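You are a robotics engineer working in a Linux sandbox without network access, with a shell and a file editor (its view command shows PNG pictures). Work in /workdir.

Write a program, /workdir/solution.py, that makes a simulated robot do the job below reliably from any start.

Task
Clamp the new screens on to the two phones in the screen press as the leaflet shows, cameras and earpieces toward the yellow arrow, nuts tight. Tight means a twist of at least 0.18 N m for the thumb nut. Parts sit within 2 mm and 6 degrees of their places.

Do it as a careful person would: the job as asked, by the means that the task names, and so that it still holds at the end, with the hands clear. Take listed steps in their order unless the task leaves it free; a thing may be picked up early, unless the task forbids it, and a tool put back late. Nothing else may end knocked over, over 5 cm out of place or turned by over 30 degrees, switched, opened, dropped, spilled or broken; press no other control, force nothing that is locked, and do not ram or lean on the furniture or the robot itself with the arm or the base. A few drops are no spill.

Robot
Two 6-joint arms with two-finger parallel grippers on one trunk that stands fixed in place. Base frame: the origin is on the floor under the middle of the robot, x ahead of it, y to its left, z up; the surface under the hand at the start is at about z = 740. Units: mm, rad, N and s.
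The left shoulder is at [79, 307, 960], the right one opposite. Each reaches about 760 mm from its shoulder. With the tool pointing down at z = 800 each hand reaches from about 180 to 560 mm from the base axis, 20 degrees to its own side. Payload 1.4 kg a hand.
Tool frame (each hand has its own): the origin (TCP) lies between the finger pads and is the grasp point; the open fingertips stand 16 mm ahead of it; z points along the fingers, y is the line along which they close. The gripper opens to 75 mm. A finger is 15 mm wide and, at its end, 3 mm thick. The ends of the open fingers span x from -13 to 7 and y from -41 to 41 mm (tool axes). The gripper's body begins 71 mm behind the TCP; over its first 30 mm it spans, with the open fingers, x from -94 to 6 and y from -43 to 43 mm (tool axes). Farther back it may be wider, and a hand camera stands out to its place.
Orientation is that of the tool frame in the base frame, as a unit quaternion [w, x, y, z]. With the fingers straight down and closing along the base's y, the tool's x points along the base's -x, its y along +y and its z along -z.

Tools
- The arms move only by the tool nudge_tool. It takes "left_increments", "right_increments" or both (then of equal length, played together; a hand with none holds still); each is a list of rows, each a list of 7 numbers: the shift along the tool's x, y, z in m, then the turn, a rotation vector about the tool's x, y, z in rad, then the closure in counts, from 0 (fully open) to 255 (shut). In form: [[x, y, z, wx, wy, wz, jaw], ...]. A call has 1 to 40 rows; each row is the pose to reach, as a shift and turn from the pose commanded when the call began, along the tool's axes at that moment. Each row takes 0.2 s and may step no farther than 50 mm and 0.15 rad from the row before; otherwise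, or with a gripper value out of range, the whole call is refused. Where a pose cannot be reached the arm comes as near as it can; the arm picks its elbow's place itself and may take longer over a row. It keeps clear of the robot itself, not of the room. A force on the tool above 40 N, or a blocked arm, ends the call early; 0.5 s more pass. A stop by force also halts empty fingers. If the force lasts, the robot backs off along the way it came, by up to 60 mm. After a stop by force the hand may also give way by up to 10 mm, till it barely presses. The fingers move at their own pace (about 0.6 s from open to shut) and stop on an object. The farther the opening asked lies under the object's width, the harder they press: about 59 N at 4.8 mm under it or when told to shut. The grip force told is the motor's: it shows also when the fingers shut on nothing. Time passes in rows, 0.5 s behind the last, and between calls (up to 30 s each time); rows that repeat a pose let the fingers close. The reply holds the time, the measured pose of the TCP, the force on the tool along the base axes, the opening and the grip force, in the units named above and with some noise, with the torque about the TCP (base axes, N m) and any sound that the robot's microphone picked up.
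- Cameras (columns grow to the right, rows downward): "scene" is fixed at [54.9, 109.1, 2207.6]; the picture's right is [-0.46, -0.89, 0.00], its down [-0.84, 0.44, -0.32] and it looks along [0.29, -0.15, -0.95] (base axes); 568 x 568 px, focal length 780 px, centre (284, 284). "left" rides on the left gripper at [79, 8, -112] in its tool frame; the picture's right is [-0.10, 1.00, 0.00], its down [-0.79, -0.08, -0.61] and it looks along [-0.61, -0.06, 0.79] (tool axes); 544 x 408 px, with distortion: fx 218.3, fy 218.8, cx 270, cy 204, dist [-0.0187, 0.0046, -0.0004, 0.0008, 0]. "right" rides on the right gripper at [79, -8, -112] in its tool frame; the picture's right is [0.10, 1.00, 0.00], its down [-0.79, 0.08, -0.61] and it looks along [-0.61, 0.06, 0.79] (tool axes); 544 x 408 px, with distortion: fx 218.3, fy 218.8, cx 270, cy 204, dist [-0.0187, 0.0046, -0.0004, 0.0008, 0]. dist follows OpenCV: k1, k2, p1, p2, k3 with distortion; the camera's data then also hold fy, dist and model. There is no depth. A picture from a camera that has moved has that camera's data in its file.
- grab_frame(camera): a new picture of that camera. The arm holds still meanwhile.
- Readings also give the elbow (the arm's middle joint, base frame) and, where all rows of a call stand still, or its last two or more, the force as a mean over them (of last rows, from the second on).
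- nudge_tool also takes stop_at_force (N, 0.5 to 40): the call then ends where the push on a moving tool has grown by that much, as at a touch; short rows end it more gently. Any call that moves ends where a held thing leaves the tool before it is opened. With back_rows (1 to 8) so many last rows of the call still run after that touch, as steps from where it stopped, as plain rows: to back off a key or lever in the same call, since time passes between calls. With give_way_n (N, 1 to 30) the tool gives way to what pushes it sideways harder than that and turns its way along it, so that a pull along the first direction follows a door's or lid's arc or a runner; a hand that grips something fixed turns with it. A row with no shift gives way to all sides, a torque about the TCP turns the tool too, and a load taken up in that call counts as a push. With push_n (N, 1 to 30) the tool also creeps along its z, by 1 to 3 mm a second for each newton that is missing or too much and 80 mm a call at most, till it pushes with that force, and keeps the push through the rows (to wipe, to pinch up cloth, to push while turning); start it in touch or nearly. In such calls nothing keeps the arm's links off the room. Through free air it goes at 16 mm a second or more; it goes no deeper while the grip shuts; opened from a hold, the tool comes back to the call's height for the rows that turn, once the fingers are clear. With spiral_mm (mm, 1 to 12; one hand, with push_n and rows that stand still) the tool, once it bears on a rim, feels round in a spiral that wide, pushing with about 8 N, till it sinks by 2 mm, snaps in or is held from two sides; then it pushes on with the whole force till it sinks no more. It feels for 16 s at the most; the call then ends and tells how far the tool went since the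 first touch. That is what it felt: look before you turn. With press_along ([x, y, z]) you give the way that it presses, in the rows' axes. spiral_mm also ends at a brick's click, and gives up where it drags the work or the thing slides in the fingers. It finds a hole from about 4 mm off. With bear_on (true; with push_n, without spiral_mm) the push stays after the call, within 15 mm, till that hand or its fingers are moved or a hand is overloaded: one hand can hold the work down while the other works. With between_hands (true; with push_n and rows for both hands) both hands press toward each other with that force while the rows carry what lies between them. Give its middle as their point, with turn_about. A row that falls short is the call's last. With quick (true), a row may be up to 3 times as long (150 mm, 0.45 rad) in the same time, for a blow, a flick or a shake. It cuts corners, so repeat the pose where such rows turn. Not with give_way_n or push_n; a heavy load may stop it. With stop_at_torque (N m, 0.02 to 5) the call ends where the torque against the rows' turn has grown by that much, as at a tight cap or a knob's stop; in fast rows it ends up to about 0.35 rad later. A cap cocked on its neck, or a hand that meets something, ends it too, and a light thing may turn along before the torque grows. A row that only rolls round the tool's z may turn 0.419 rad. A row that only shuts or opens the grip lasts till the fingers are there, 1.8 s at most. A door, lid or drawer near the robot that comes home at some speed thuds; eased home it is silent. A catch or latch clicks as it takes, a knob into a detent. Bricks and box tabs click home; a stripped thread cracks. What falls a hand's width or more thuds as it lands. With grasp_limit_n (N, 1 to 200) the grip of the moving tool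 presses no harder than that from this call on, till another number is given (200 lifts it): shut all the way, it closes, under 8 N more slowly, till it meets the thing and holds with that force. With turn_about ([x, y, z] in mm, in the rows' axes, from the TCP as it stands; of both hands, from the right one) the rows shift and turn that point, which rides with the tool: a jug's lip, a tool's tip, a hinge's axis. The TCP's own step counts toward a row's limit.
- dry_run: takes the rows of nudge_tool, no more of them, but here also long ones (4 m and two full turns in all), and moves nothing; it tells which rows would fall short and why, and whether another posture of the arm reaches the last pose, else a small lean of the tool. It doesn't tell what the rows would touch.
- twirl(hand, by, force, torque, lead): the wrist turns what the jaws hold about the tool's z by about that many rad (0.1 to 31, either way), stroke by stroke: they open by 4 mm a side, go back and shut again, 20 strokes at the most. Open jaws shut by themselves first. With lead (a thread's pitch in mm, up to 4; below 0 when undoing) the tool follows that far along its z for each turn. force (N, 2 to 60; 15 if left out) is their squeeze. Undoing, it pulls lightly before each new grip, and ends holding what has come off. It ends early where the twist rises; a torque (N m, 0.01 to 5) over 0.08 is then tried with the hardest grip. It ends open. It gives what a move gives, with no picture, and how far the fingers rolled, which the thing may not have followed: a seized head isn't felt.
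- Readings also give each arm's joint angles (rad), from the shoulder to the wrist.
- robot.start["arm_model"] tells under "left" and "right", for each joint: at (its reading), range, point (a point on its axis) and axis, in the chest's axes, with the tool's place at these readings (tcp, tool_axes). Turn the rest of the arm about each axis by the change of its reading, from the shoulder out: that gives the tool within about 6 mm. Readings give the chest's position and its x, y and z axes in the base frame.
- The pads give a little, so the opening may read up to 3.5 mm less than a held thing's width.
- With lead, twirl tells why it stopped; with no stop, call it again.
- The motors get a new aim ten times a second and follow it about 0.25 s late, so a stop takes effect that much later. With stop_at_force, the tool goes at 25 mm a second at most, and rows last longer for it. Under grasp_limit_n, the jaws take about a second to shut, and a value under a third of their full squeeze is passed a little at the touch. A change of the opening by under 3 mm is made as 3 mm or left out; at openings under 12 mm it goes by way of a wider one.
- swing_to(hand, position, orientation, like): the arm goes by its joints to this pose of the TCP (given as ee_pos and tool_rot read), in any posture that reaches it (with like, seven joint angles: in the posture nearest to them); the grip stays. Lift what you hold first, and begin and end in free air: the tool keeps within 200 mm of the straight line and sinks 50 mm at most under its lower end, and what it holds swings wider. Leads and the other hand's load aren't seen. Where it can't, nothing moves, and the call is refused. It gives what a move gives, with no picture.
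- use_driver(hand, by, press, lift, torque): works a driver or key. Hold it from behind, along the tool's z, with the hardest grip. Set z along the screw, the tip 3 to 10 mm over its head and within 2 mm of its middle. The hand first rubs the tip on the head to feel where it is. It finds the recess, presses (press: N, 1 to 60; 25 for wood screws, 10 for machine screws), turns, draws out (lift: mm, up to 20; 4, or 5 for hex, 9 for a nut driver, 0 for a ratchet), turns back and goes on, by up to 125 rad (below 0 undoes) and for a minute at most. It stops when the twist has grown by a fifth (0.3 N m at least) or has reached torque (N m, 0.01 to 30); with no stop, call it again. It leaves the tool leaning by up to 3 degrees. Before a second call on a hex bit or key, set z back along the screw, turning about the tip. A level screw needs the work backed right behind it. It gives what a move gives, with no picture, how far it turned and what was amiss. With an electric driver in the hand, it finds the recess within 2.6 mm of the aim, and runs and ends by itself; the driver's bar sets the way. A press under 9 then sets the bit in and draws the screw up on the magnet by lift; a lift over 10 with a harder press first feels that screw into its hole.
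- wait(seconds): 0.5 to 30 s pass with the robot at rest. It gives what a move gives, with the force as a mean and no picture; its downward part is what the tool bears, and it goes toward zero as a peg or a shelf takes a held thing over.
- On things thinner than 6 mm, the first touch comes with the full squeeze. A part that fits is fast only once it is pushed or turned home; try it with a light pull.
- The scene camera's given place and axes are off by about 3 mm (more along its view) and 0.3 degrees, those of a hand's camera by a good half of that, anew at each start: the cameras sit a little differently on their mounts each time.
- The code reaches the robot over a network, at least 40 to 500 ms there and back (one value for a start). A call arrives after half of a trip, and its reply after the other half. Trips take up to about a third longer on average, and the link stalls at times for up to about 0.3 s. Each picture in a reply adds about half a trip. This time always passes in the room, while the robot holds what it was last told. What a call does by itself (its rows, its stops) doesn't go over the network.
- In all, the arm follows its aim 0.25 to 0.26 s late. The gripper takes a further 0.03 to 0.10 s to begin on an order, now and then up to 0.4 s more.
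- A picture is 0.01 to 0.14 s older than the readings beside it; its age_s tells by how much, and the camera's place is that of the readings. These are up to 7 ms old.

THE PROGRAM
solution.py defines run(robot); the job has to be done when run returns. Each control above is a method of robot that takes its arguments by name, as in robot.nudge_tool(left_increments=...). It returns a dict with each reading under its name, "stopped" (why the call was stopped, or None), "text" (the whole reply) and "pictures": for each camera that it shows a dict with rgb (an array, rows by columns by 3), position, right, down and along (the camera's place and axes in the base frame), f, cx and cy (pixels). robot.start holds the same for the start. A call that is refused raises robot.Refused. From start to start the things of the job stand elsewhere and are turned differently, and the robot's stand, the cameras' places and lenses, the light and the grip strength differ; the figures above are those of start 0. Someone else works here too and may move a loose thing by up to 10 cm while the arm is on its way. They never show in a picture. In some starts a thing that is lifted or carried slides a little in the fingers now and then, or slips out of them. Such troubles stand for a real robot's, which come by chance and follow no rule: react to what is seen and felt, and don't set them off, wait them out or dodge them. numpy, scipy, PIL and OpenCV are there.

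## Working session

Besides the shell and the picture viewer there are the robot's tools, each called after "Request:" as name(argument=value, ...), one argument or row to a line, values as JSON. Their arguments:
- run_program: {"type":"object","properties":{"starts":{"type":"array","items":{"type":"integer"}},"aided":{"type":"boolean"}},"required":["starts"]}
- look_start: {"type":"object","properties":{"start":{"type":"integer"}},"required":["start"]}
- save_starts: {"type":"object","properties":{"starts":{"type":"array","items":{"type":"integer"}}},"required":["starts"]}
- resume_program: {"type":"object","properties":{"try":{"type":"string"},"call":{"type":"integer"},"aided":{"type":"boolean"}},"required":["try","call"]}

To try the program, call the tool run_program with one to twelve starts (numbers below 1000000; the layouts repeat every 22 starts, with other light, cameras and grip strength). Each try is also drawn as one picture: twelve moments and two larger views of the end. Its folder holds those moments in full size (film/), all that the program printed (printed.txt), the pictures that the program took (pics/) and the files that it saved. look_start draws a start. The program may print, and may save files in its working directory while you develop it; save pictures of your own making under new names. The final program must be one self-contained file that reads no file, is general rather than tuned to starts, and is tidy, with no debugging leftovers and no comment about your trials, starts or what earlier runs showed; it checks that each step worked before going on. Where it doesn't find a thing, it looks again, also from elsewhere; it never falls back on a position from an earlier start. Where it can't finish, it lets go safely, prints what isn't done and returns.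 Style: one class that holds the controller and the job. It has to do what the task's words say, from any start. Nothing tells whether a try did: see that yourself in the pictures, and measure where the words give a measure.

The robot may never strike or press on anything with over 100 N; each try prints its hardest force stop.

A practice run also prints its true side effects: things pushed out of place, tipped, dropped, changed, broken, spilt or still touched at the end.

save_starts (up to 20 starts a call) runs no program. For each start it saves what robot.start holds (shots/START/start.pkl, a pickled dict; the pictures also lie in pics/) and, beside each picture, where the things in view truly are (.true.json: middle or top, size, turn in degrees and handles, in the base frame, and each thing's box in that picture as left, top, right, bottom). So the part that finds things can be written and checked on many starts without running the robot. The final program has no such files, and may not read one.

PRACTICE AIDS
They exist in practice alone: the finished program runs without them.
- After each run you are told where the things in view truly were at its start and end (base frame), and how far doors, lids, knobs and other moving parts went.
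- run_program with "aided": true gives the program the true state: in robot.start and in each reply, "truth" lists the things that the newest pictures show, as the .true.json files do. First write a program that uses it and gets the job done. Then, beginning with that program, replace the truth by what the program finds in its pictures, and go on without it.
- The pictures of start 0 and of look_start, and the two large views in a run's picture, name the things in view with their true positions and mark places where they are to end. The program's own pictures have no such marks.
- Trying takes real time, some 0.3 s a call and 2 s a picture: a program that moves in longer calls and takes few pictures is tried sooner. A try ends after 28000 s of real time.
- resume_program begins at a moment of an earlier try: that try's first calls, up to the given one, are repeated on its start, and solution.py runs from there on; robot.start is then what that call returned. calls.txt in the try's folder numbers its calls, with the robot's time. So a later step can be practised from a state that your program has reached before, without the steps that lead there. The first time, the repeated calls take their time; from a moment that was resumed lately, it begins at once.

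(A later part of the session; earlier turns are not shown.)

```bash
cd /workdir && cat src/c_see.py
```

```text
    # Seeing.

    def take_view(self, arm):
        picture = self.robot.grab_frame(camera=arm.name)["pictures"][arm.name]
        camera = self.camera_pose(picture)
        if len(arm.mounts) < 30:
            arm.mounts.append(inv(self.read_pose(arm)) @ camera)
        self.note_joints(arm, inverse(arm.shoulder, camera @ inv(np.mean(arm.mounts, 0))))
        rgb = np.asarray(picture["rgb"], np.float32)
        if arm.gains is None:
            red, blue = rgb[..., 0] / (rgb[..., 1] + 1), rgb[..., 2] / (rgb[..., 1] + 1)
            wood = rgb[(red > 1.17) & (red < 1.75) & (blue > 0.4) & (blue < 0.8) & (rgb[..., 1] > 45)]
            arm.gains = WOOD / np.median(wood, 0) if len(wood) > 2000 else None
        if arm.gains is not None:
            rgb = rgb * arm.gains.astype(np.float32)
        smooth = cv2.GaussianBlur(rgb, (0, 0), 0.6)
        logs = np.log(smooth + 6)
        tints = np.dstack([logs[..., 0] - logs[..., 1], logs[..., 2] - logs[..., 1], np.log(smooth.mean(2) + 2) / 4])
        return SimpleNamespace(arm=arm, picture=picture, light=(rgb / 255) ** 2.2, tints=tints,
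                               free=self.free_pixels(arm, picture), fits={})

    def free_pixels(self, arm, picture):
        """Marks the pixels that neither the gripper nor the platform covers."""
        tool = inv(arm.camera.local)
        free = np.zeros(picture["rgb"].shape[:2], np.uint8)
        free[1:-1, 1:-1] = 1
        for side in (1, -1):
            finger = (FINGER + (0, self.opening(arm) / 2, 0)) * (1, side, 1)
            fill(free, hull(project(picture, apply(tool, finger))), 0)
        a, b = project(picture, apply(tool, RACK))
        a, b = 3 * a - 2 * b, 3 * b - 2 * a
        fill(free, np.array([a, b, b + (0, 999), a + (0, 999)]), 0)
        platform = apply(inv(self.pose(arm.camera)), PLATFORM_POINTS)
        platform = platform[platform[:, 2] > 15]
        if len(platform) > 2:
            fill(free, hull(project(picture, platform)), 0)
        return cv2.erode(free, np.ones((7, 7), np.uint8))

    def draw_labels(self, view):
        """Paints the known pieces from the lowest up; gives their numbers as a picture, and the pieces."""
        def level(entry):
            _, piece, pose = entry
            if is_upright(pose):
                return pose[2, 3] + piece.top
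            return pose[2, 3] + 15 + piece.corners.mean(0)[1:] @ inv(camera @ pose)[1:3, 3] / 1e4

        camera = inv(self.pose(view.arm.camera))
        poses = [(thing, self.pose(thing)) for thing in self.things if thing.found]
        order = sorted(((thing, piece, pose) for thing, pose in poses for piece in thing.pieces), key=level)
        labels = np.zeros(view.free.shape, np.uint8)
        for number, (_, piece, pose) in enumerate(order, 1):
            points = apply(camera @ pose, np.r_[piece.corners, piece.points, piece.points - (0, 0, piece.top - piece.bottom)])
            points = points[points[:, 2] > 15]
            if len(points) > 2:
                fill(labels, hull(project(view.picture, points)), number)
        return labels, order

    @staticmethod
    def trace(view, pose, points, along):
        """Pixels of edge points, and the outward direction at each."""
        pixels = project(view.picture, apply(pose, points))
        tangent = project(view.picture, apply(pose, points + 0.05 * along)) - pixels
        return pixels, tangent[:, ::-1] * (-1, 1) / (norm(tangent, axis=1, keepdims=True) + 1e-12)

    def visible_edges(self, view, thing, drawing):
        """The edge points of a thing that should show, and their share of its outline.
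        Where a thing rests on something, its lower edges are lost in shadow."""
        labels, order = drawing
        pose = self.relate(thing, view.arm.camera)[0]
        eye = inv(pose)[:3, 3]
        colours = np.array([""] + [piece.colour or "" for _, piece, _ in order])
        foreign = np.array([False] + [owner is not thing for owner, _, _ in order])
        thin, bulky = thing.kind == "screen", thing.kind == "nut" or not is_upright(self.pose(thing))
        gloss = 0.3 if thing.kind in ("screen", "bar", "nut") and thing.known else 0.1
        rows, shown = [], []
        for number, (owner, piece, _) in enumerate(order, 1):
            if owner is not thing or piece.colour is None:
                continue
            points, along = contours(piece, eye)
            rim, other_rim, line = np.minimum(np.arange(len(points)) // len(piece.points), 2) == [[0], [1], [2]]
            pixels, out = self.trace(view, pose, points, along)
            wall = np.resize(((pixels[other_rim] - pixels[rim]) * out[rim]).sum(1), len(points))
            steep = np.abs(eye[2] - points[:, 2]) / norm(eye - points, axis=1)
            inner, outer = (sample(labels, pixels + step * out, cv2.INTER_NEAREST) for step in (-1.5, 2))
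            free = (sample(view.free, pixels, cv2.INTER_NEAREST) > 0) & (apply(pose, points)[:, 2] > 25)
            shown += list((free & ~(foreign[inner] & (inner > number)))[rim])
            blends = (colours[outer] == piece.colour) & (outer != number) & (not piece.hole)
            crease = rim & (wall > 2.2)
            afloat = thin or bulky or (thing is view.arm.held and piece is thing.pieces[0])
            seen = crease | rim & (steep > 0.1) & ((wall <= 0) | (not thin))
            seen |= other_rim & afloat & (wall > (0 if thin else 2.2)) | line & bulky & (steep < 0.85)
            seen &= free & (inner <= number) & (outer <= number) & (crease | ~blends)
            noise = np.select([crease, rim], [2.5 if thin or thing is self.press else 1.2, 1 + 2 * np.maximum(wall - 0.2, 0)], 1.5)
            noise *= piece.noise
            trust = np.where(crease | other_rim & (not thin), 0.3, 1) / noise
            beyond = np.where(crease, 1, 0 if piece.hole else -1)
            sheen = gloss + (0.8 - gloss) * ((1 - steep) ** 2 * ~line)[:, None]
            bounds = np.tile(limits(piece.colour), (len(points), 1, 1))
            rows.append([values[seen] for values in (points, along, noise, trust, beyond, sheen, bounds)])
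        names = ("points", "along", "noise", "trust", "beyond", "sheen", "bounds")
        return SimpleNamespace(**{name: np.concatenate(values) for name, values in zip(names, zip(*rows))}), np.mean(shown)

    @staticmethod
    def edge_score(edges, light_in, light_out, like_in, like_out):
        """How well pairs of pixels on either side of a line suit each edge point; colours pale at low angles."""
        beyond = edges.beyond[:, None]
        outside = np.where(beyond > 0, 0.3 + 0.7 * like_out, np.where(beyond < 0, 1 - 0.55 * like_out, 0.8))
        return contrast(light_in, light_out) * (edges.sheen + (1 - edges.sheen) * like_in) * outside

    def best_shift(self, view, edges, pose, reach):
        """Slides the whole outline over the picture; gives the edge points where it suits best."""
        pixels, out = self.trace(view, pose, edges.points, edges.along)
        steps = np.arange(-(reach // 2), reach // 2 + 1) * 2.0
        shifts = np.stack(np.meshgrid(steps, steps), -1).reshape(-1, 2)
        few = slice(None, None, 1 + len(pixels) // 90)
        some = select(edges, few)
        sides = [(pixels + step * out)[few, None] + shifts for step in (-1.7, 1.7)]
        score = self.edge_score(some, *[sample(view.light, at) for at in sides],
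                                *[belongs(sample(view.tints, at), some.bounds[:, None]) for at in sides])
        score = np.where(sample(view.free, sides[0], cv2.INTER_NEAREST) > 0, score, 0.2)
        best = shifts[np.argmax(score.mean(0) * (1 - 0.1 * (norm(shifts, axis=1) / reach) ** 2))]
        return pixels + best, out, np.ones(len(pixels))

    def match_edges(self, view, edges, pose, reach):
        """Seeks each edge point's edge along its normal, to a fraction of a pixel."""
        pixels, out = self.trace(view, pose, edges.points, edges.along)
        steps = np.arange(-reach - 2, reach + 2.1, 0.5)
        line = pixels[:, None] + steps[:, None] * out[:, None]
        lines = [line + out[:, None, ::-1] * (aside, -aside) for aside in (-1.2, 0, 1.2)]
        light = sum(sample(view.light, line, cv2.INTER_CUBIC) for line in lines) / 3
        like = belongs(sum(sample(view.tints, line) for line in lines) / 3, edges.bounds[:, None])
        slope = norm(light[:, 4:] + light[:, 3:-1] - light[:, 1:-3] - light[:, :-4], axis=2)
        before, here, after = slope[:, 1:-3], slope[:, 2:-2], slope[:, 3:-1]
        score = self.edge_score(edges, light[:, 1:-7], light[:, 7:-1], like[:, 1:-7], like[:, 7:-1])
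        score *= (here >= before) & (here >= after) & (here >= slope[:, :-4]) & (here >= slope[:, 4:])
        at = np.arange(len(pixels)), np.argmax(score * np.exp(-0.7 * (steps[4:-4] / reach) ** 2), 1)
        bend = np.minimum(before[at] - 2 * here[at] + after[at], -1e-9)
        offset = steps[4:-4][at[1]] + np.clip(0.25 * (before[at] - after[at]) / bend, -0.3, 0.3)
        found = pixels + offset[:, None] * out
        return found, out, score[at] * sample(view.free, found, cv2.INTER_NEAREST)

    def fit(self, view, edges, start, prior):
        """Fits a pose to the edges. A seventh unknown lets all edges seem a little swollen."""
        def misses(pose, found, out):
            points = apply(pose, edges.points)
            ray = points[:, :2] / points[:, 2:]
            push = np.c_[out, -(out * ray).sum(1)] * view.picture["f"] / points[:, 2:] @ pose[:3, :3]
            return (((found - project(view.picture, points)) * out).sum(1),
                    np.c_[push, np.cross(edges.points, push), np.ones(len(push))])

        slopes = misses(start, *self.trace(view, start, edges.points, edges.along))[1][:, :6]
        doubt = np.sqrt(np.median(((slopes @ prior) * slopes).sum(1)))
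        stiffness = np.diag(np.full(7, 1 / 0.15**2))
        stiffness[:6, :6] = inv(prior)
        state = np.zeros(7)
        for reach in (None, 7, 4, 2.5, 1.5, 1.5) if doubt > 1.3 else (3, 2, 1.5, 1.5):
            pose = start @ unpack(state[:6])
            found, out, score = (self.match_edges(view, edges, pose, reach) if reach
                                 else self.best_shift(view, edges, pose, np.clip(2.5 * doubt, 6, 30)))
            good, scale = score > 0.15, (reach or 12) / 4 * edges.noise
            for _ in range(3):
                miss, slopes = misses(start @ unpack(state[:6]), found, out)
                miss -= state[6]
                weights = good / (scale**2 + miss**2) / (1 + len(miss) / 100)
                information = slopes.T @ (slopes * weights[:, None])
                pull = slopes.T @ (weights * miss) + information @ state
                state = solve(information + stiffness, pull)
        good &= np.abs(miss) < edges.noise * np.clip(start[2, 3] / 300, 0.75, 1)
        swell = information[:6, 6] / (information[6, 6] + stiffness[6, 6])
        return SimpleNamespace(information=information[:6, :6] - np.outer(swell, information[6, :6]),
                               pull=pull[:6] - swell * pull[6], step=state[:6],
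                               quality=np.average(good, weights=edges.trust),
                               clarity=np.average(good * score, weights=edges.trust))

    def measure(self, view, thing, drawing, slack):
        """Fits a thing where the map has it, and with more slack if that suits the picture better."""
        edges, share = self.visible_edges(view, thing, drawing)
        if len(edges.points) < 15 or share < 0.15:
            return None
        start, jacobian = self.relate(thing, view.arm.camera)
        tight = jacobian @ self.cov @ jacobian.T
        loose = tight + np.diag(np.square(slack))
        fit = self.fit(view, edges, start, tight + np.diag(np.square(slack / 6)))
        if fit.quality < 0.9 and slack.any():
            other = self.fit(view, edges, start, loose)
            fit = other if other.quality > fit.quality + 0.08 else fit
        gains = [fit.pull @ cov @ solve(np.eye(6) + fit.information @ cov, fit.pull) for cov in (loose, tight)]
        fit.share, fit.moved, fit.strain = share, gains[0] - gains[1] > 20, fit.step @ solve(loose, fit.step)
        return fit

    def regain(self, view, thing, fit, slack):
        """Tries a thing farther along its length and, in the fingers, tipped; leaves it where it shows most clearly."""
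        start = best = thing.local
        pitches = (0, -7, 7, -14, 14) if thing is view.arm.held else (0,)
        for shift, pitch in itertools.product((0, -3, 3, -6, 6, -12, 12, -18, 18), pitches):
            thing.local = start @ frame((shift, 0, 0), (0, pitch * DEG, 0))
            other = self.measure(view, thing, self.draw_labels(view), np.r_[3, slack[1:]])
            if other and other.quality > 0.7 and other.strain < 20 and other.share > 0.4 and other.clarity > fit.clarity + 0.03:
                fit, best, other.moved = other, thing.local, True
        thing.local = best
        return fit

    def track(self, view, first=()):
        """Refits the known things that are in view. If one seems to have moved, the arm's readings are doubted first."""
        cov, poses, errors = self.cov.copy(), [node.local for node in self.nodes], [arm.errors for arm in self.arms]
        self.refit(view, first)
        if any(fit.moved and self.nodes[number] is not view.arm.held for number, fit in view.fits.items()):
            self.cov, view.fits = cov, {}
            for node, local in zip(self.nodes, poses):
                node.local = local
            for arm, error in zip(self.arms, errors):
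                arm.errors = error
            self.loosen(view.arm.tool, 3 * self.ARM_ERROR)
            self.refit(view, first)

    def refit(self, view, first):
        """Fits the given things and the nearest others, and takes the fits into the map.
        The black screen hardly shows against the press, and the rim of its display can pass for its edge,
        as one face of a mould's thin walls can for the other."""
        arm, drawing = view.arm, self.draw_labels(view)
        eye = self.pose(arm.tool)[:3, 3]
        others = sorted((thing for thing in self.things if thing.found and thing not in first),
                        key=lambda thing: norm(self.pose(thing)[:3, 3] - eye) - thing.size[:2].sum())
        for thing in [*first, *others]:
            if len(view.fits) >= len(first) + 5:
                break
            slack = self.GRIP_SLACK if thing is arm.held else self.TABLE_SLACK
            if thing.tumbled or (thing is arm.held and thing.kind == "nut"):
                slack = self.FREE_SLACK
            fit = self.measure(view, thing, drawing, slack)
            if fit is None:
                continue
            doubtful, least = fit.quality < 0.62, 0.55
            if thing.kind == "mould":
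                doubtful, least = fit.quality < 0.86, 0.4 if thing.tumbled else 0.55
            if thing is self.black_screen:
                doubtful = thing.parent is self.table
                least = 0.7 if thing is arm.held else 0.55 if doubtful else 0.45
            if doubtful and thing in first and thing is not self.press and not thing.done:
                fit = self.regain(view, thing, fit, slack)
            if fit.quality < least or fit.strain > 45 or (fit.moved and fit.share < 0.4):
                continue
            view.fits[thing.number] = fit
            if fit.moved and thing.done and thing not in first:
                continue
            self.loosen(thing, slack if fit.moved and not thing.done else slack / 40)
            self.fuse(thing, arm.camera, fit.information, fit.pull)
            if fit.moved or norm(fit.step[:3]) > 1:
                drawing = self.draw_labels(view)

    def fit_fingers(self, view):
        """Measures where the camera sits on the hand from the outline of the open fingers."""
        arm, points, along = view.arm, [], []
        for side, (a, b, count) in itertools.product((1, -1), FINGER_LINES):
            a, b = (FINGER[[a, b]] + (0, self.opening(arm) / 2, 0)) * (1, side, 1)
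            points += [a + (b - a) * share for share in np.linspace(0.1, 0.9, count)]
            along += [side * (a - b) / norm(a - b)] * count
        ones = np.ones(len(points))
        edges = SimpleNamespace(points=np.array(points), along=np.array(along), noise=1.5 * ones, trust=ones,
                                beyond=-ones, sheen=0.1 * ones[:, None], bounds=limits("black") * ones[:, None, None])
        whole = SimpleNamespace(**{**vars(view), "free": np.ones_like(view.free)})
        start, jacobian = self.relate(arm.tool, arm.camera)
        fit = self.fit(whole, edges, start, jacobian @ self.cov @ jacobian.T + np.diag([1, 1, 1, 0, 0, 0]))
        if fit.quality > 0.6:
            self.fuse(arm.tool, arm.camera, fit.information, fit.pull)
            view.free = self.free_pixels(arm, view.picture)
        return fit

    def candidates(self, view, thing, rest):
        """Poses on the table at which the thing's colours, seen from above, suit the picture."""
        cell, half = 3.0, int(norm(thing.size[:2]) / 6) + 5
        ground = np.stack(np.meshgrid(np.arange(100, 820, cell), np.arange(-720, 600, cell), rest + thing.size[2]), -1)
        ground = ground[:, :, 0]
        points = apply(self.relate(self.table, view.arm.camera)[0], ground)
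        pixels = project(view.picture, points)
        seen = (sample(view.free, pixels, cv2.INTER_NEAREST) > 0) & (points[..., 2] > 25)
        seen &= norm(points, axis=2) < 560
        if not seen.any():
            return []
        window = np.ix_(seen.any(1), seen.any(0))
        ground, seen, tints = ground[window], seen[window], sample(view.tints, pixels[window])
        colours = sorted({piece.colour for piece in thing.pieces} - {None, "slate", "cream"})
        maps = [np.where(seen, belongs(tints, limits(colour)), 0.3).astype(np.float32) for colour in colours]
        yaws = np.arange(0, {"nut": 1, "press": 360, "phone": 360}.get(thing.kind, 180), 6) * DEG
        scores = np.zeros((len(yaws), *seen.shape), np.float32)
        for score, yaw in zip(scores, yaws):
            plan = np.zeros((2 * half + 1,) * 2, np.uint8)
            for piece in thing.pieces:
                if piece.colour in colours:
                    fill(plan, piece.outline @ spin(yaw)[:2, :2].T / cell + half, colours.index(piece.colour) + 1)
            areas = [(plan == number + 1).astype(np.float32) for number in range(len(colours))]
            rings = [cv2.dilate(area, np.ones((5, 5))) - area for area in areas]
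            suits = [cv2.filter2D(like, -1, area / max(area.sum(), 1) - ring / max(ring.sum(), 1))
                     for area, ring, like in zip(areas, rings, maps)]
            weights = np.sqrt([area.sum() for area in areas])
            score += np.minimum(np.average(suits, 0, weights), suits[weights.argmax()] + 0.05)
        best, poses = scores.max(0) * (np.abs(ground[..., :2]) > PLATFORM[1, :2] + 12).any(2), []
        while len(poses) < 6 and best.max() > 0.35:
            at = np.unravel_index(best.argmax(), best.shape)
            poses.append(frame((*ground[at][:2], rest), (0, 0, yaws[scores[:, at[0], at[1]].argmax()])))
            best[norm(ground - ground[at], axis=2) < 0.8 * thing.size[1]] = 0
        return poses + [pose @ spin(np.pi) for pose in poses if thing.name == "white screen"]

    def owner(self, view, drawing, point):
        """The known thing that the picture shows at this point over the table, if any."""
        labels, order = drawing
        pixel = project(view.picture, apply(self.relate(self.table, view.arm.camera)[0], [point]))
        number = sample(labels, pixel, cv2.INTER_NEAREST)[0]
        return order[number - 1][0] if number else None

    def may_tumble_to(self, view, thing, pose):
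        """Only a nut rolls far from where it was lost, and it takes a near view to tell it from other yellow things."""
        if thing.kind == "nut":
            return norm((self.relate(self.table, view.arm.camera)[0] @ pose)[:3, 3]) < 420
        return norm((pose - thing.last)[:2, 3]) < 110

    def rolled_candidates(self, view, thing, rest):
        """The same for a thing that leans, or lies on its side or its back."""
        for roll, count in self.TUMBLES.get(thing.kind, ()):
            attitude = frame(turn=(roll * DEG, 0, 0)) @ frame(-thing.middle)
            middle = rest - apply(attitude, thing.corners)[:, 2].min()
            for pose in self.candidates(view, thing, middle - thing.size[2]):
                for number in range(count) if self.may_tumble_to(view, thing, pose) else ():
                    yield raised(pose, thing.size[2]) @ spin(2 * np.pi * number / count) @ attitude

    def guesses(self, view, thing):
        """Sets of poses at which to try a thing, each pose with its spread, the likeliest set first.
        One that was lost may have stayed, been moved, or fallen over or on top of others."""
        def possible(pose):
            owner = self.owner(view, drawing, apply(pose, thing.size * (0, 0, 1)))
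            if thing.last is None:
                return owner is None
            near = thing.kind == "nut" or norm((pose - thing.last)[:2, 3]) < 190
            return near and (owner is None or owner.kind != thing.kind)

        drawing, tilt = self.draw_labels(view), 2 if thing.kind == "nut" else 7
        if thing.last is None:
            yield [(pose, spread(6, 6, 0.3, 0.2, 0.2, 4)) for pose in self.candidates(view, thing, thing.rest) if possible(pose)]
            return
        if thing is self.black_screen and thing.last[2, 3] > PLATE_TOP:
            yield [(thing.last, spread(2, 2, 1, 1, 1, 2))]
        low, high = (0, RISER), (24, 36, 48, 60)
        for rests in [low + high] if thing.kind in self.TUMBLES else [low, high]:
            guesses = [(thing.last, spread(2, 2, 1, tilt, tilt, 2))]
            for rest in rests:
                poses = [(pose, spread(6, 6, 5, tilt, tilt, 4)) for pose in self.candidates(view, thing, rest)]
                poses += [(pose, spread(6, 6, 6, 10, 10, 4)) for pose in self.rolled_candidates(view, thing, rest)]
                guesses += [guess for guess in poses if rest in low or not self.fits_at(thing, self.pose(self.table) @ guess[0])]
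            yield [guess for guess in guesses if possible(guess[0])]

    def coverage(self, view, thing):
        """The share of a thing's pixels that have its colour, and how much of that colour spills over its outline."""
        labels, order = self.draw_labels(view)
        colour = thing.pieces[0].colour
        own = np.array([False] + [owner is thing for owner, _, _ in order])[labels]
        alike = np.array([False] + [piece.colour == colour for _, piece, _ in order])[labels]
        around = (cv2.dilate(own.astype(np.uint8), np.ones((15, 15))) > 0) & ~own & ~alike
        area = view.free[own].sum() + 1
        return [belongs(view.tints[part & (view.free > 0)], limits(colour)).sum() / area for part in (own, around)]

    def credit(self, view, thing, fit):
        """How far a fit that a search has ended in may be believed; zero if not at all.
        A mould has much the same edges either way up, but not the same silhouette."""
        least = {"bar": 0.85, "nut": 0.76}.get(thing.kind, 0.66)
        if fit.share < 0.5 or fit.quality < (least if fit.share > 0.72 else 0.9) or fit.strain > 30:
            return 0
        if thing.last is None:
            return fit.quality - fit.strain / 200
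        quality, least = fit.quality, 0.8
        if thing.kind in self.TUMBLES:
            filled, spilt = self.coverage(view, thing)
            if thing.kind == "mould":
                quality, least = quality - 3 * spilt, 0.67
            if thing.tumbled and (quality < least or filled < 0.75 or not self.may_tumble_to(view, thing, thing.local)):
                return 0
        return quality - fit.strain / 200 - norm((thing.local - thing.last)[:2, 3]) / 3000 - 0.05 * thing.tumbled

    def search(self, view, thing):
        """Seeks a thing anywhere in a view, and puts it on the map if its outline fits.
        Which edges of a dropped mould show depends much on how it lies, so each fit is a guess for a finer one."""
        def suppose(pose, sigmas):
            thing.parent, thing.local, thing.found = self.table, pose, True
            self.loosen(thing, sigmas, keep=0)

        for guesses in self.guesses(view, thing):
            best = (0, None, None, False)
            for guess in guesses:
                suppose(*guess)
                fit = self.measure(view, thing, self.draw_labels(view), np.zeros(6))
                if fit:
                    thing.local = thing.local @ unpack(fit.step)
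                    _, roll, level = thing.local[2, :3]
                    thing.tumbled = thing.kind in self.TUMBLES and (abs(roll) > 0.37 or level < 0.97 * (thing.kind == "nut"))
                    best = max(best, (self.credit(view, thing, fit), fit, guess, thing.tumbled), key=lambda trial: trial[0])
                    if thing.kind == "mould" and thing.last is not None and fit.quality > 0.5 and guess[1][0] > 2:
                        guesses.append((thing.local, guess[1] / 2))
                self.debug("candidate", thing, guess[0], fit)
            _, fit, guess, thing.tumbled = best
            thing.found = False
            if fit:
                suppose(*guess)
                self.loosen(thing, spread(150, 150, 0, 0, 0, 40) * is_upright(thing.local))
                self.fuse(thing, view.arm.camera, fit.information, fit.pull)
                view.fits[thing.number], thing.known = fit, True
                return

    def debug(self, *a):
        pass
```

```bash
cd /workdir && cat src/d_move.py src/f_nut.py
```

```text
    # Moving. A step that goes wrong raises RuntimeError, and the part is tried again.

    @staticmethod
    def posture(arm, pose):
        """The true joint angles for a pose of the tool."""
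        return inverse(ORIGIN, inv(arm.foot.local) @ pose)

    def aim(self, arm, pose):
        """The joint readings at which the tool truly has this pose."""
        joints = true = self.posture(arm, pose @ inv(arm.tool.local))
        for _ in range(2):
            joints = true - self.error_terms(arm, joints) @ arm.errors
        return joints

    def leeway(self, arm, pose):
        """How far the joints stay from their limits at this pose; below zero it is out of reach."""
        true = self.posture(arm, pose)
        if true[2] - STRAIGHT < 0.3:
            return -1.0
        joints = true - self.error_terms(arm, true) @ arm.errors
        return min(true[2] - STRAIGHT - 0.3, (joints - self.JOINT_LOW).min(), (self.JOINT_HIGH - joints).min())

    def within_reach(self, arm, pose):
        """The pose with the fingers tipped outward just as far as the arm needs."""
        swing = self.posture(arm, pose)[0]
        outward = frame(turn=np.array([np.sin(swing), -np.cos(swing), 0]) * DEG)
        tipped = pose
        for _ in range(30):
            if self.leeway(arm, tipped) >= 0:
                return tipped
            tipped = frame(pose[:3, 3]) @ outward @ frame(-pose[:3, 3]) @ tipped
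        return pose

    def anchor(self, arm):
        """Makes the commanded pose known, since all other moves are relative to it."""
        pose = forward(arm.shoulder, np.clip(arm.joints + arm.sag, self.JOINT_LOW, self.JOINT_HIGH))[0]
        x, y, z, w = Rotation.from_matrix(pose[:3, :3]).as_quat()
        self.reply = self.robot.swing_to(hand=arm.name, position=pose[:3, 3].tolist(), orientation=[w, x, y, z])
        arm.command, arm.anchored = pose, True
        self.note_joints(arm, inverse(arm.shoulder, self.read_pose(arm)))

    def send(self, arm, poses, **options):
        """Commands the tool through these poses, one a row."""
        for first in range(0, len(poses), 40):
            batch = poses[first:first + 40]
            steps = [pack(inv(arm.command) @ pose) / (1000, 1000, 1000, 1, 1, 1) for pose in batch]
            rows = [[*step.tolist(), arm.jaw] for step in steps]
            self.reply = self.robot.nudge_tool(**{f"{arm.name}_increments": rows}, **options)
            self.note_joints(arm, inverse(arm.shoulder, self.read_pose(arm)))
            arm.command = batch[-1]
            if self.reply["stopped"] or ("out of reach" in self.reply["text"] and not np.allclose(steps, 0)):
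                for each in self.arms:
                    each.command, each.anchored = forward(each.shoulder, each.joints + each.sag)[0], False
                if "stop_at_torque" in options and "torque" in (self.reply["stopped"] or ""):
                    return
                self.berth += 2 * ("robot's body" in self.reply["text"])
                raise RuntimeError(self.reply["stopped"] or f"the {arm.name} arm fell short")

    def lever(self, arm, joints):
        """How each joint moves the tool's origin and turns the tool, along the base axes."""
        pose, motions = forward(arm.shoulder, joints)
        return adjoint(frame(-pose[:3, 3])) @ motions

    def drive(self, arm, path, pushes=(0, 0, 0), **options):
        """Runs through joint readings, leading each joint by its friction and by what it takes
        for the tool to exert the pushes (one force, or one a row)."""
        commands = [inverse(arm.shoulder, arm.command)]
        way = np.clip((commands[0] - arm.joints - arm.sag) / self.FRICTION, -1, 1)
        goals = np.array(path) + arm.sag + np.array(pushes) @ self.lever(arm, path[-1])[:3] / self.STIFFNESS
        for goal, step in zip(goals, np.diff([arm.joints, *path], axis=0)):
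            way = np.clip(way + step / 0.002, -1, 1)
            commands.append(goal + way * self.FRICTION)
        poses = []
        for before, after in zip(commands, commands[1:]):
            step = pack(inv(forward(arm.shoulder, before)[0]) @ forward(arm.shoulder, after)[0])
            count = int(max(norm(step[:3]) / 47, norm(step[3:]) / 0.14)) + 1
            poses += [forward(arm.shoulder, joints)[0] for joints in np.linspace(before, after, count + 1)[1:]]
        self.send(arm, poses + poses[-1:], **options)
        if arm.held is not None and not self.grips(arm, arm.held):
            raise RuntimeError(f"the {arm.held.name} slipped out")

    def glide(self, arm, pose, pitch=10.0, pushes=(0, 0, 0)):
        """Takes the tool along a straight line, by about pitch mm a row."""
        start = self.pose(arm.tool)
        step = pack(inv(start) @ pose)
        shares = eased(max(norm(step[:3]) / pitch, norm(step[3:]) / 0.06) + 1)
        self.drive(arm, [self.aim(arm, blend(start, pose, share)) for share in shares], pushes)

    def land(self, arm, pose, straight=0.0):
        """Comes down on a pose slowly, and always from the same side, so that friction and play act alike.
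        The last stretch, and straight mm more, is vertical."""
        height = self.pose(arm.tool)[2, 3] - pose[2, 3] - straight
        heights = [*np.arange(height - 6, 14, -8), 11, *np.linspace(11, -straight, 9 + int(straight / 1.4))]
        if straight and height < 2:
            heights.insert(0, 3)
        path = [self.aim(arm, raised(pose, straight + height)) + self.SIDESTEP * np.clip(height / 7 - 0.55, 0, 1)
                for height in heights]
        self.drive(arm, path)
        arm.sag = np.clip(arm.sag + 0.35 * np.clip(path[-1] - arm.joints, -0.015, 0.015), -0.02, 0.02)

    @staticmethod
    def finger_points(opening):
        finger = FINGER_POINTS + (0, opening / 2, 0)
        return np.r_[finger, finger * (1, -1, 1)]

    def headroom(self, arm, pose):
        """How far the hand may sink from this pose on a way across. A load is carried low, so that it can't fall far."""
        points = apply(pose, np.vstack([self.finger_points(self.opening(arm)), BODY_POINTS]))
        if arm.held is None:
            return apply(inv(self.pose(self.table)), points)[:, 2].min() - self.CRUISE
        half = arm.held.size * (0.5, 0.5, 0)
        points = np.r_[points, apply(pose @ arm.held.local, np.r_[lattice(-half, half, 12), arm.held.corners])]
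        room = apply(inv(self.pose(self.table)), points)[:, 2].min() - RISER
        for other in self.things:
            local = apply(inv(self.pose(other)), points)
            for piece in other.pieces if other.found and other is not arm.held else ():
                near = box_distance(local[:, :2], piece.outline.min(0), piece.outline.max(0)) < 12
                room = min(room, np.min(local[near, 2] - piece.top, initial=room))
        return room - 12

    def lifted(self, arm, pose):
        """A pose over this one at which the hand and its load clear everything on the table."""
        for _ in range(2):
            pose = self.within_reach(arm, raised(pose, max(-self.headroom(arm, pose), 0)))
        return pose

    def climb(self, arm, pose):
        """Poses that lead straight up from this one to that height."""
        height = self.lifted(arm, pose)[2, 3] - pose[2, 3]
        return [self.within_reach(arm, raised(pose, height * share)) for share in [0, *eased(height / 11 + 0.5)]]

    def follow(self, arm, poses):
        self.drive(arm, np.clip([self.aim(arm, pose) for pose in poses], self.JOINT_LOW - 0.03, self.JOINT_HIGH + 0.03))

    def rise(self, arm):
        self.follow(arm, self.climb(arm, self.pose(arm.tool)))

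    def travel(self, arm, pose):
        """Goes up, across and down to a pose."""
        if not arm.anchored:
            self.rise(arm)
            self.anchor(arm)
        up, down = self.climb(arm, self.pose(arm.tool)), self.climb(arm, pose)[::-1]
        first, last = self.posture(arm, up[-1]), self.posture(arm, down[0])
        shares = eased(np.abs(last - first).max() / (0.07 if arm.held is None else 0.035) + 1)
        across = [up[-1]] + [self.lifted(arm, arm.foot.local @ forward(ORIGIN, first + share * (last - first))[0])
                             for share in shares]
        places = np.array([pose[:3, 3] for pose in across])
        ramp = (places[:, 2] - np.maximum(norm(places[:, None, :2] - places[:, :2], axis=2) - 8, 0)).max(1)
        across = [self.within_reach(arm, raised(pose, height - pose[2, 3])) for pose, height in zip(across, ramp)]
        self.follow(arm, up[1:] + across + down)

    def park(self, arm):
        if not arm.parked:
            y = max(420 * arm.side, self.wall + 100)
            self.travel(arm, hand_pose((250, y, 960), (y - arm.shoulder[1]) / 240))
            arm.parked = True

    def use(self, arm):
        """Gets the other arm out of this one's way."""
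        for other in self.arms:
            if other is not arm:
                self.park(other)
        arm.parked = False

    def set_jaws(self, arm, opening, **options):
        arm.jaw = int(round(255 * (1 - min(opening, 75) / 75)))
        self.send(arm, [arm.command] * 2, **options)

    def grips(self, arm, thing):
        return (4 if thing.tumbled else thing.size[1] - 5) < self.opening(arm) < thing.size[1] + 2

    def look(self, arm, *things):
        view = self.take_view(arm)
        self.track(view, things)
        return view

    def servo(self, arm, node, goal, tolerance, observe, straight=0.0, give=0.0):
        """Lands and looks, again and again, till a frame on the hand is at goal().
        In the end twice the tolerance will do, and give times more where something may be in the way."""
        sag = arm.sag
        for number in range(18):
            self.land(arm, goal() @ self.relate(arm.tool, node)[0], straight)
            observe()
            error = pack(inv(goal()) @ self.pose(node))
            self.trace_servo(node, error, tolerance)
            late, miss = max(number - 5, 0) / 12, np.abs(error / tolerance).max()
            if miss < 1 + late + give * late**3:
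                arm.sag = arm.sag if miss < 2 else sag
                return
            if norm(error[:3]) > (9 if number > 4 else 25):
                break
        arm.sag = sag
        raise RuntimeError(f"the {arm.name} hand did not settle")

    def trace_servo(self, *a):
        pass

    # Running the nuts down.

    def nut_grip(self, nut, yaw, lean):
        """The tool's pose around a nut on its post."""
        return self.pose(self.press) @ frame(nut.local[:3, 3] + (0, 0, 1)) @ self.grip_pose(nut, yaw, lean)

    def plan_strokes(self, nut):
        """The arm and lean that turn a nut farthest in one stroke, and the yaws at which that begins and ends."""
        best = SimpleNamespace(merit=-np.inf)
        for arm, lean in itertools.product(self.arms, np.arange(0, 46, 5) * DEG):
            away = self.pose(nut)[:3, 3] - arm.shoulder
            yaws = np.arctan2(away[1], away[0]) - heading(self.pose(self.press)) + np.arange(105, -106, -5) * DEG
            costs = [self.stance_cost(arm, nut, self.pose(nut), inv(self.pose(nut)) @ self.nut_grip(nut, yaw, lean), 10)
                     for yaw in yaws]
            for usable, run in itertools.groupby(zip(costs, yaws), lambda pair: pair[0] < 7):
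                run = [yaw for _, yaw in run]
                merit = run[0] - run[-1] - 2.5 * lean
                if usable and len(run) > 8 and merit > best.merit:
                    best = SimpleNamespace(merit=merit, arm=arm, lean=lean, first=run[0], last=run[-1])
        if best.merit == -np.inf:
            raise RuntimeError("neither arm can turn the nut")
        return best

    def swivel(self, nut, plan, yaw, pitch=0.13, **options):
        """Turns the hand about a nut's post to this yaw, and gives the angle by which it went clockwise."""
        def present():
            across = self.relate(plan.arm.tool, self.press)[0][:2, 1]
            middle = (plan.first + plan.last) / 2
            return middle + np.angle(complex(across[1], -across[0]) * np.exp(-1j * middle))

        before = present()
        yaws = np.linspace(before, yaw, int(abs(yaw - before) / pitch) + 2)[1:]
        self.drive(plan.arm, [self.aim(plan.arm, self.nut_grip(nut, each, plan.lean)) for each in yaws], **options)
        return before - present()

    def nip_up(self, nut, plan, yaw):
        """Goes on from this yaw in small steps, and tells whether the nut comes to hold the full twist at rest."""
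        twists = [0.0]
        for yaw in np.arange(yaw - 0.06, plan.last, -0.06):
            self.swivel(nut, plan, yaw, 0.04)
            twists.append(self.reply[f"{plan.arm.name}_moment"][2])
            self.debug("twist", twists[-1], self.opening(plan.arm), self.reply[f"{plan.arm.name}_grasp_force"])
            if twists[-1] > self.NUT_TORQUE and sum(twists[-2:]) > 1.7 * self.NUT_TORQUE:
                return True
        return False

    def run_down(self, nut, gap=None):
        """Turns a nut stroke by stroke till it is this far over its bar or, with no gap given, till it is tight."""
        def start():
            return self.nut_grip(nut, plan.first, plan.lean)

        def observe():
            if not self.sees_press(self.look(arm, self.press, nut)):
                raise RuntimeError("the press is not where it was")

        if nut.tight:
            return
        plan = self.plan_strokes(nut)
        arm, tolerance = plan.arm, spread(3, 4, 2.5, 3, 3, 6)
        self.use(arm)
        arm.jaw = 85
        self.travel(arm, raised(start(), 25))
        for _ in range(int(75 / (plan.first - plan.last))):
            observe()
            self.debug("nut", nut.local[:3, 3] - (0, 0, BAR_TOP), "off", pack(inv(start()) @ self.pose(arm.tool))[:3])
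            if np.abs(pack(inv(start()) @ self.pose(arm.tool)) / tolerance).max() > 1:
                self.servo(arm, arm.tool, start, tolerance, observe)
            to_go = (nut.local[2, 3] - BAR_TOP - (-9 if gap is None else gap)) * 2 * np.pi / PITCH
            if to_go < 1:
                return
            self.set_jaws(arm, 0, grasp_limit_n=self.NUT_SQUEEZE)
            if not self.grips(arm, nut):
                raise RuntimeError("the fingers missed the nut")
            turned = self.swivel(nut, plan, max(plan.last, plan.first - to_go), stop_at_torque=0.2)
            nut.local[2, 3] = max(nut.local[2, 3] - turned * PITCH / (2 * np.pi), BAR_TOP)
            self.loosen(nut, spread(0.02, 0.02, 0.12, 0.1, 0.1, 0))
            self.debug("stroke", round(turned, 2), self.reply[f"{arm.name}_moment"][2], self.reply["stopped"])
            nut.tight = self.reply["stopped"] and nut.local[2, 3] < BAR_TOP + 1.5 and self.nip_up(nut, plan, plan.first - turned)
            self.set_jaws(arm, 50)
            if nut.tight:
                return
            self.swivel(nut, plan, plan.first)
        raise RuntimeError("the nut does not come tight")

    # The job.

    def sees_press(self, view):
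        return any(number == self.press.number or self.nodes[number].parent is self.press for number in view.fits)

    def is_seated(self, thing, seat):
        """Whether a part sits in its place; if so, the map is told that it rests there."""
        if not thing.found:
            return False
        yaw = heading(self.relate(thing, self.press)[0])
        seat = seat @ spin({"nut": yaw, "phone": 0, "screen": 0}.get(thing.kind, np.pi * round(yaw / np.pi)))
        miss = self.misfit(thing, seat)
        on_posts = thing.kind in ("mould", "bar", "nut")
        highest = miss[2] + np.abs(miss[[4, 3]]) @ thing.size[:2] / 2
        if abs(miss[5]) > 5 * DEG or (np.r_[norm(miss[:2]), abs(miss[2]), highest] > np.r_[2, 1.3, 2.5] + on_posts).any():
            return False
        self.attach(thing, self.press)
        play = 0.3 if on_posts else 99
        self.settle(thing, seat, spread(play, play, 0.2, 0.15, 0.15, play))
        return True

    def free_hands(self):
        """After a mishap: lays back what a hand still holds, and brings the open hands up."""
        for arm in self.arms:
            thing = arm.held
            if thing is not None and self.grips(arm, thing):
                self.set_down(arm, thing.home)
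            elif thing is not None:
                self.lose(thing)
                arm.held = None
            elif arm.jaw == 255:
                self.set_jaws(arm, self.opening(arm) + 14)
            if not arm.parked:
                self.rise(arm)

    def persist(self, step, tries):
        """Repeats a step till it tells that it has worked."""
        mishap = None
        for _ in range(tries):
            try:
                if mishap:
                    self.free_hands()
                mishap = None
                if step() is not False:
                    return
            except (RuntimeError, self.robot.Refused) as error:
                mishap = error
                print(f"Trying again: {error}.")
                self.debug("TROUBLE", error)
        raise RuntimeError(mishap or "a part does not stay in its place")

    def find(self, things):
        """Puts things on the map that may lie anywhere on the table."""
        try:
            self.persist(partial(self.survey, things), 2)
        except RuntimeError:
            missing = [thing.name for thing in things if not thing.found]
            if missing:
                raise LookupError("there is no sign of the " + ", the ".join(missing))

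    @staticmethod
    def lift_over(thing, seat):
        return POST_TOP + 8 - seat[2, 3] if thing.kind in ("mould", "bar", "nut") else 20

    def advance(self, thing, seat):
        """Takes a part to its seat, or else to a better place on the way; tells whether it sits there."""
        if not thing.found and not self.survey([thing], near=apply(self.pose(self.table), thing.last[:3, 3])):
            thing.last = None
            self.find([thing])
        if self.is_seated(thing, seat):
            return True
        start, goal, lift = self.pose(thing), self.pose(self.press) @ seat, self.lift_over(thing, seat)
        plan = relay = None
        if not thing.tumbled:
            plan = self.plan(thing, start, goal, lift)
            unsure = thing is self.black_screen and self.relate(thing, self.table)[0][2, 3] > PLATE_TOP
            cost = plan.cost if plan and not unsure else np.inf
            relay = cost > 50 and self.plan(thing, start, start, rough=True) and self.plan_relay(thing, goal, lift, cost - 12)
        if thing.tumbled or (thing.kind == "nut" and not plan and not relay):
            thing.tumbled, relay = True, self.plan_tipping(thing)
        if relay:
            self.pick(thing, relay[0])
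            self.set_down(relay[0].arm, relay[1])
        elif plan:
            self.pick(thing, plan)
            self.insert(plan.arm, thing, seat @ plan.turn)
        else:
            self.drag(thing, self.plan_drag(thing))
        return self.is_seated(thing, seat)

    def install(self, things, seats):
        """Seats a set of parts, the easiest first; parts that are alike go wherever they go best."""
        costs = np.zeros((len(things), len(seats)))
        for (i, thing), (j, seat) in itertools.product(enumerate(things), enumerate(seats)):
            plan = self.plan(thing, self.pose(thing), self.pose(self.press) @ seat, self.lift_over(thing, seat))
            way = norm(self.misfit(thing, seat)[:2])
            costs[i, j] = np.inf if thing.name != things[j].name else (plan.cost if plan else 150) + way / 20
        for i, j in sorted(zip(*linear_sum_assignment(costs)), key=lambda pair: costs[pair]):
            self.persist(partial(self.advance, things[i], seats[j]), 12)
            things[i].done = True

    def assemble(self):
        self.find(self.things)
        for thing in self.phones + self.screens:
            self.add_tray(thing)
        height, sides = PLATE_TOP + self.moulds[0].size[2], (BAY_Y, -BAY_Y)
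        self.install(self.moulds, [frame((0, y, PLATE_TOP)) for y in sides])
        for pair in (self.phones, self.screens, self.pads):
            self.install(pair, [frame((*mould.local[:2, 3], height)) for mould in self.moulds])
            height += pair[0].size[2]
        self.install(self.bars, [frame((0, y, height)) for y in sides])
        self.install(self.nuts, [frame((x, y, THREAD_TOP)) for x in (POST_X, -POST_X) for y in sides])
        self.clamp()

    def clamp(self):
        """A bar would tip under a single nut, so one waits just over it while the other is tightened."""
        for side in (1, -1):
            near, far = sorted((nut for nut in self.nuts if nut.local[1, 3] * side > 0), key=lambda nut: nut.local[0, 3])
            for nut, gap in ((near, 0.6), (far, None), (near, None)):
                self.persist(partial(self.run_down, nut, gap), 4)

    def run(self):
        try:
            self.assemble()
            print("Both screens are clamped on, and all four nuts are tight.")
        except (RuntimeError, LookupError) as error:
            print(f"Giving up: {error}.")
            print("Not in place:", ", ".join(thing.name for thing in self.things[1:] if not thing.done) or "nothing")
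            print("Nuts that are not tight:", sum(not nut.tight for nut in self.nuts))
        for step in (self.free_hands, *[partial(self.park, arm) for arm in self.arms]):
            try:
                step()
            except (RuntimeError, self.robot.Refused) as error:
                print(f"While clearing the hands: {error}.")
```

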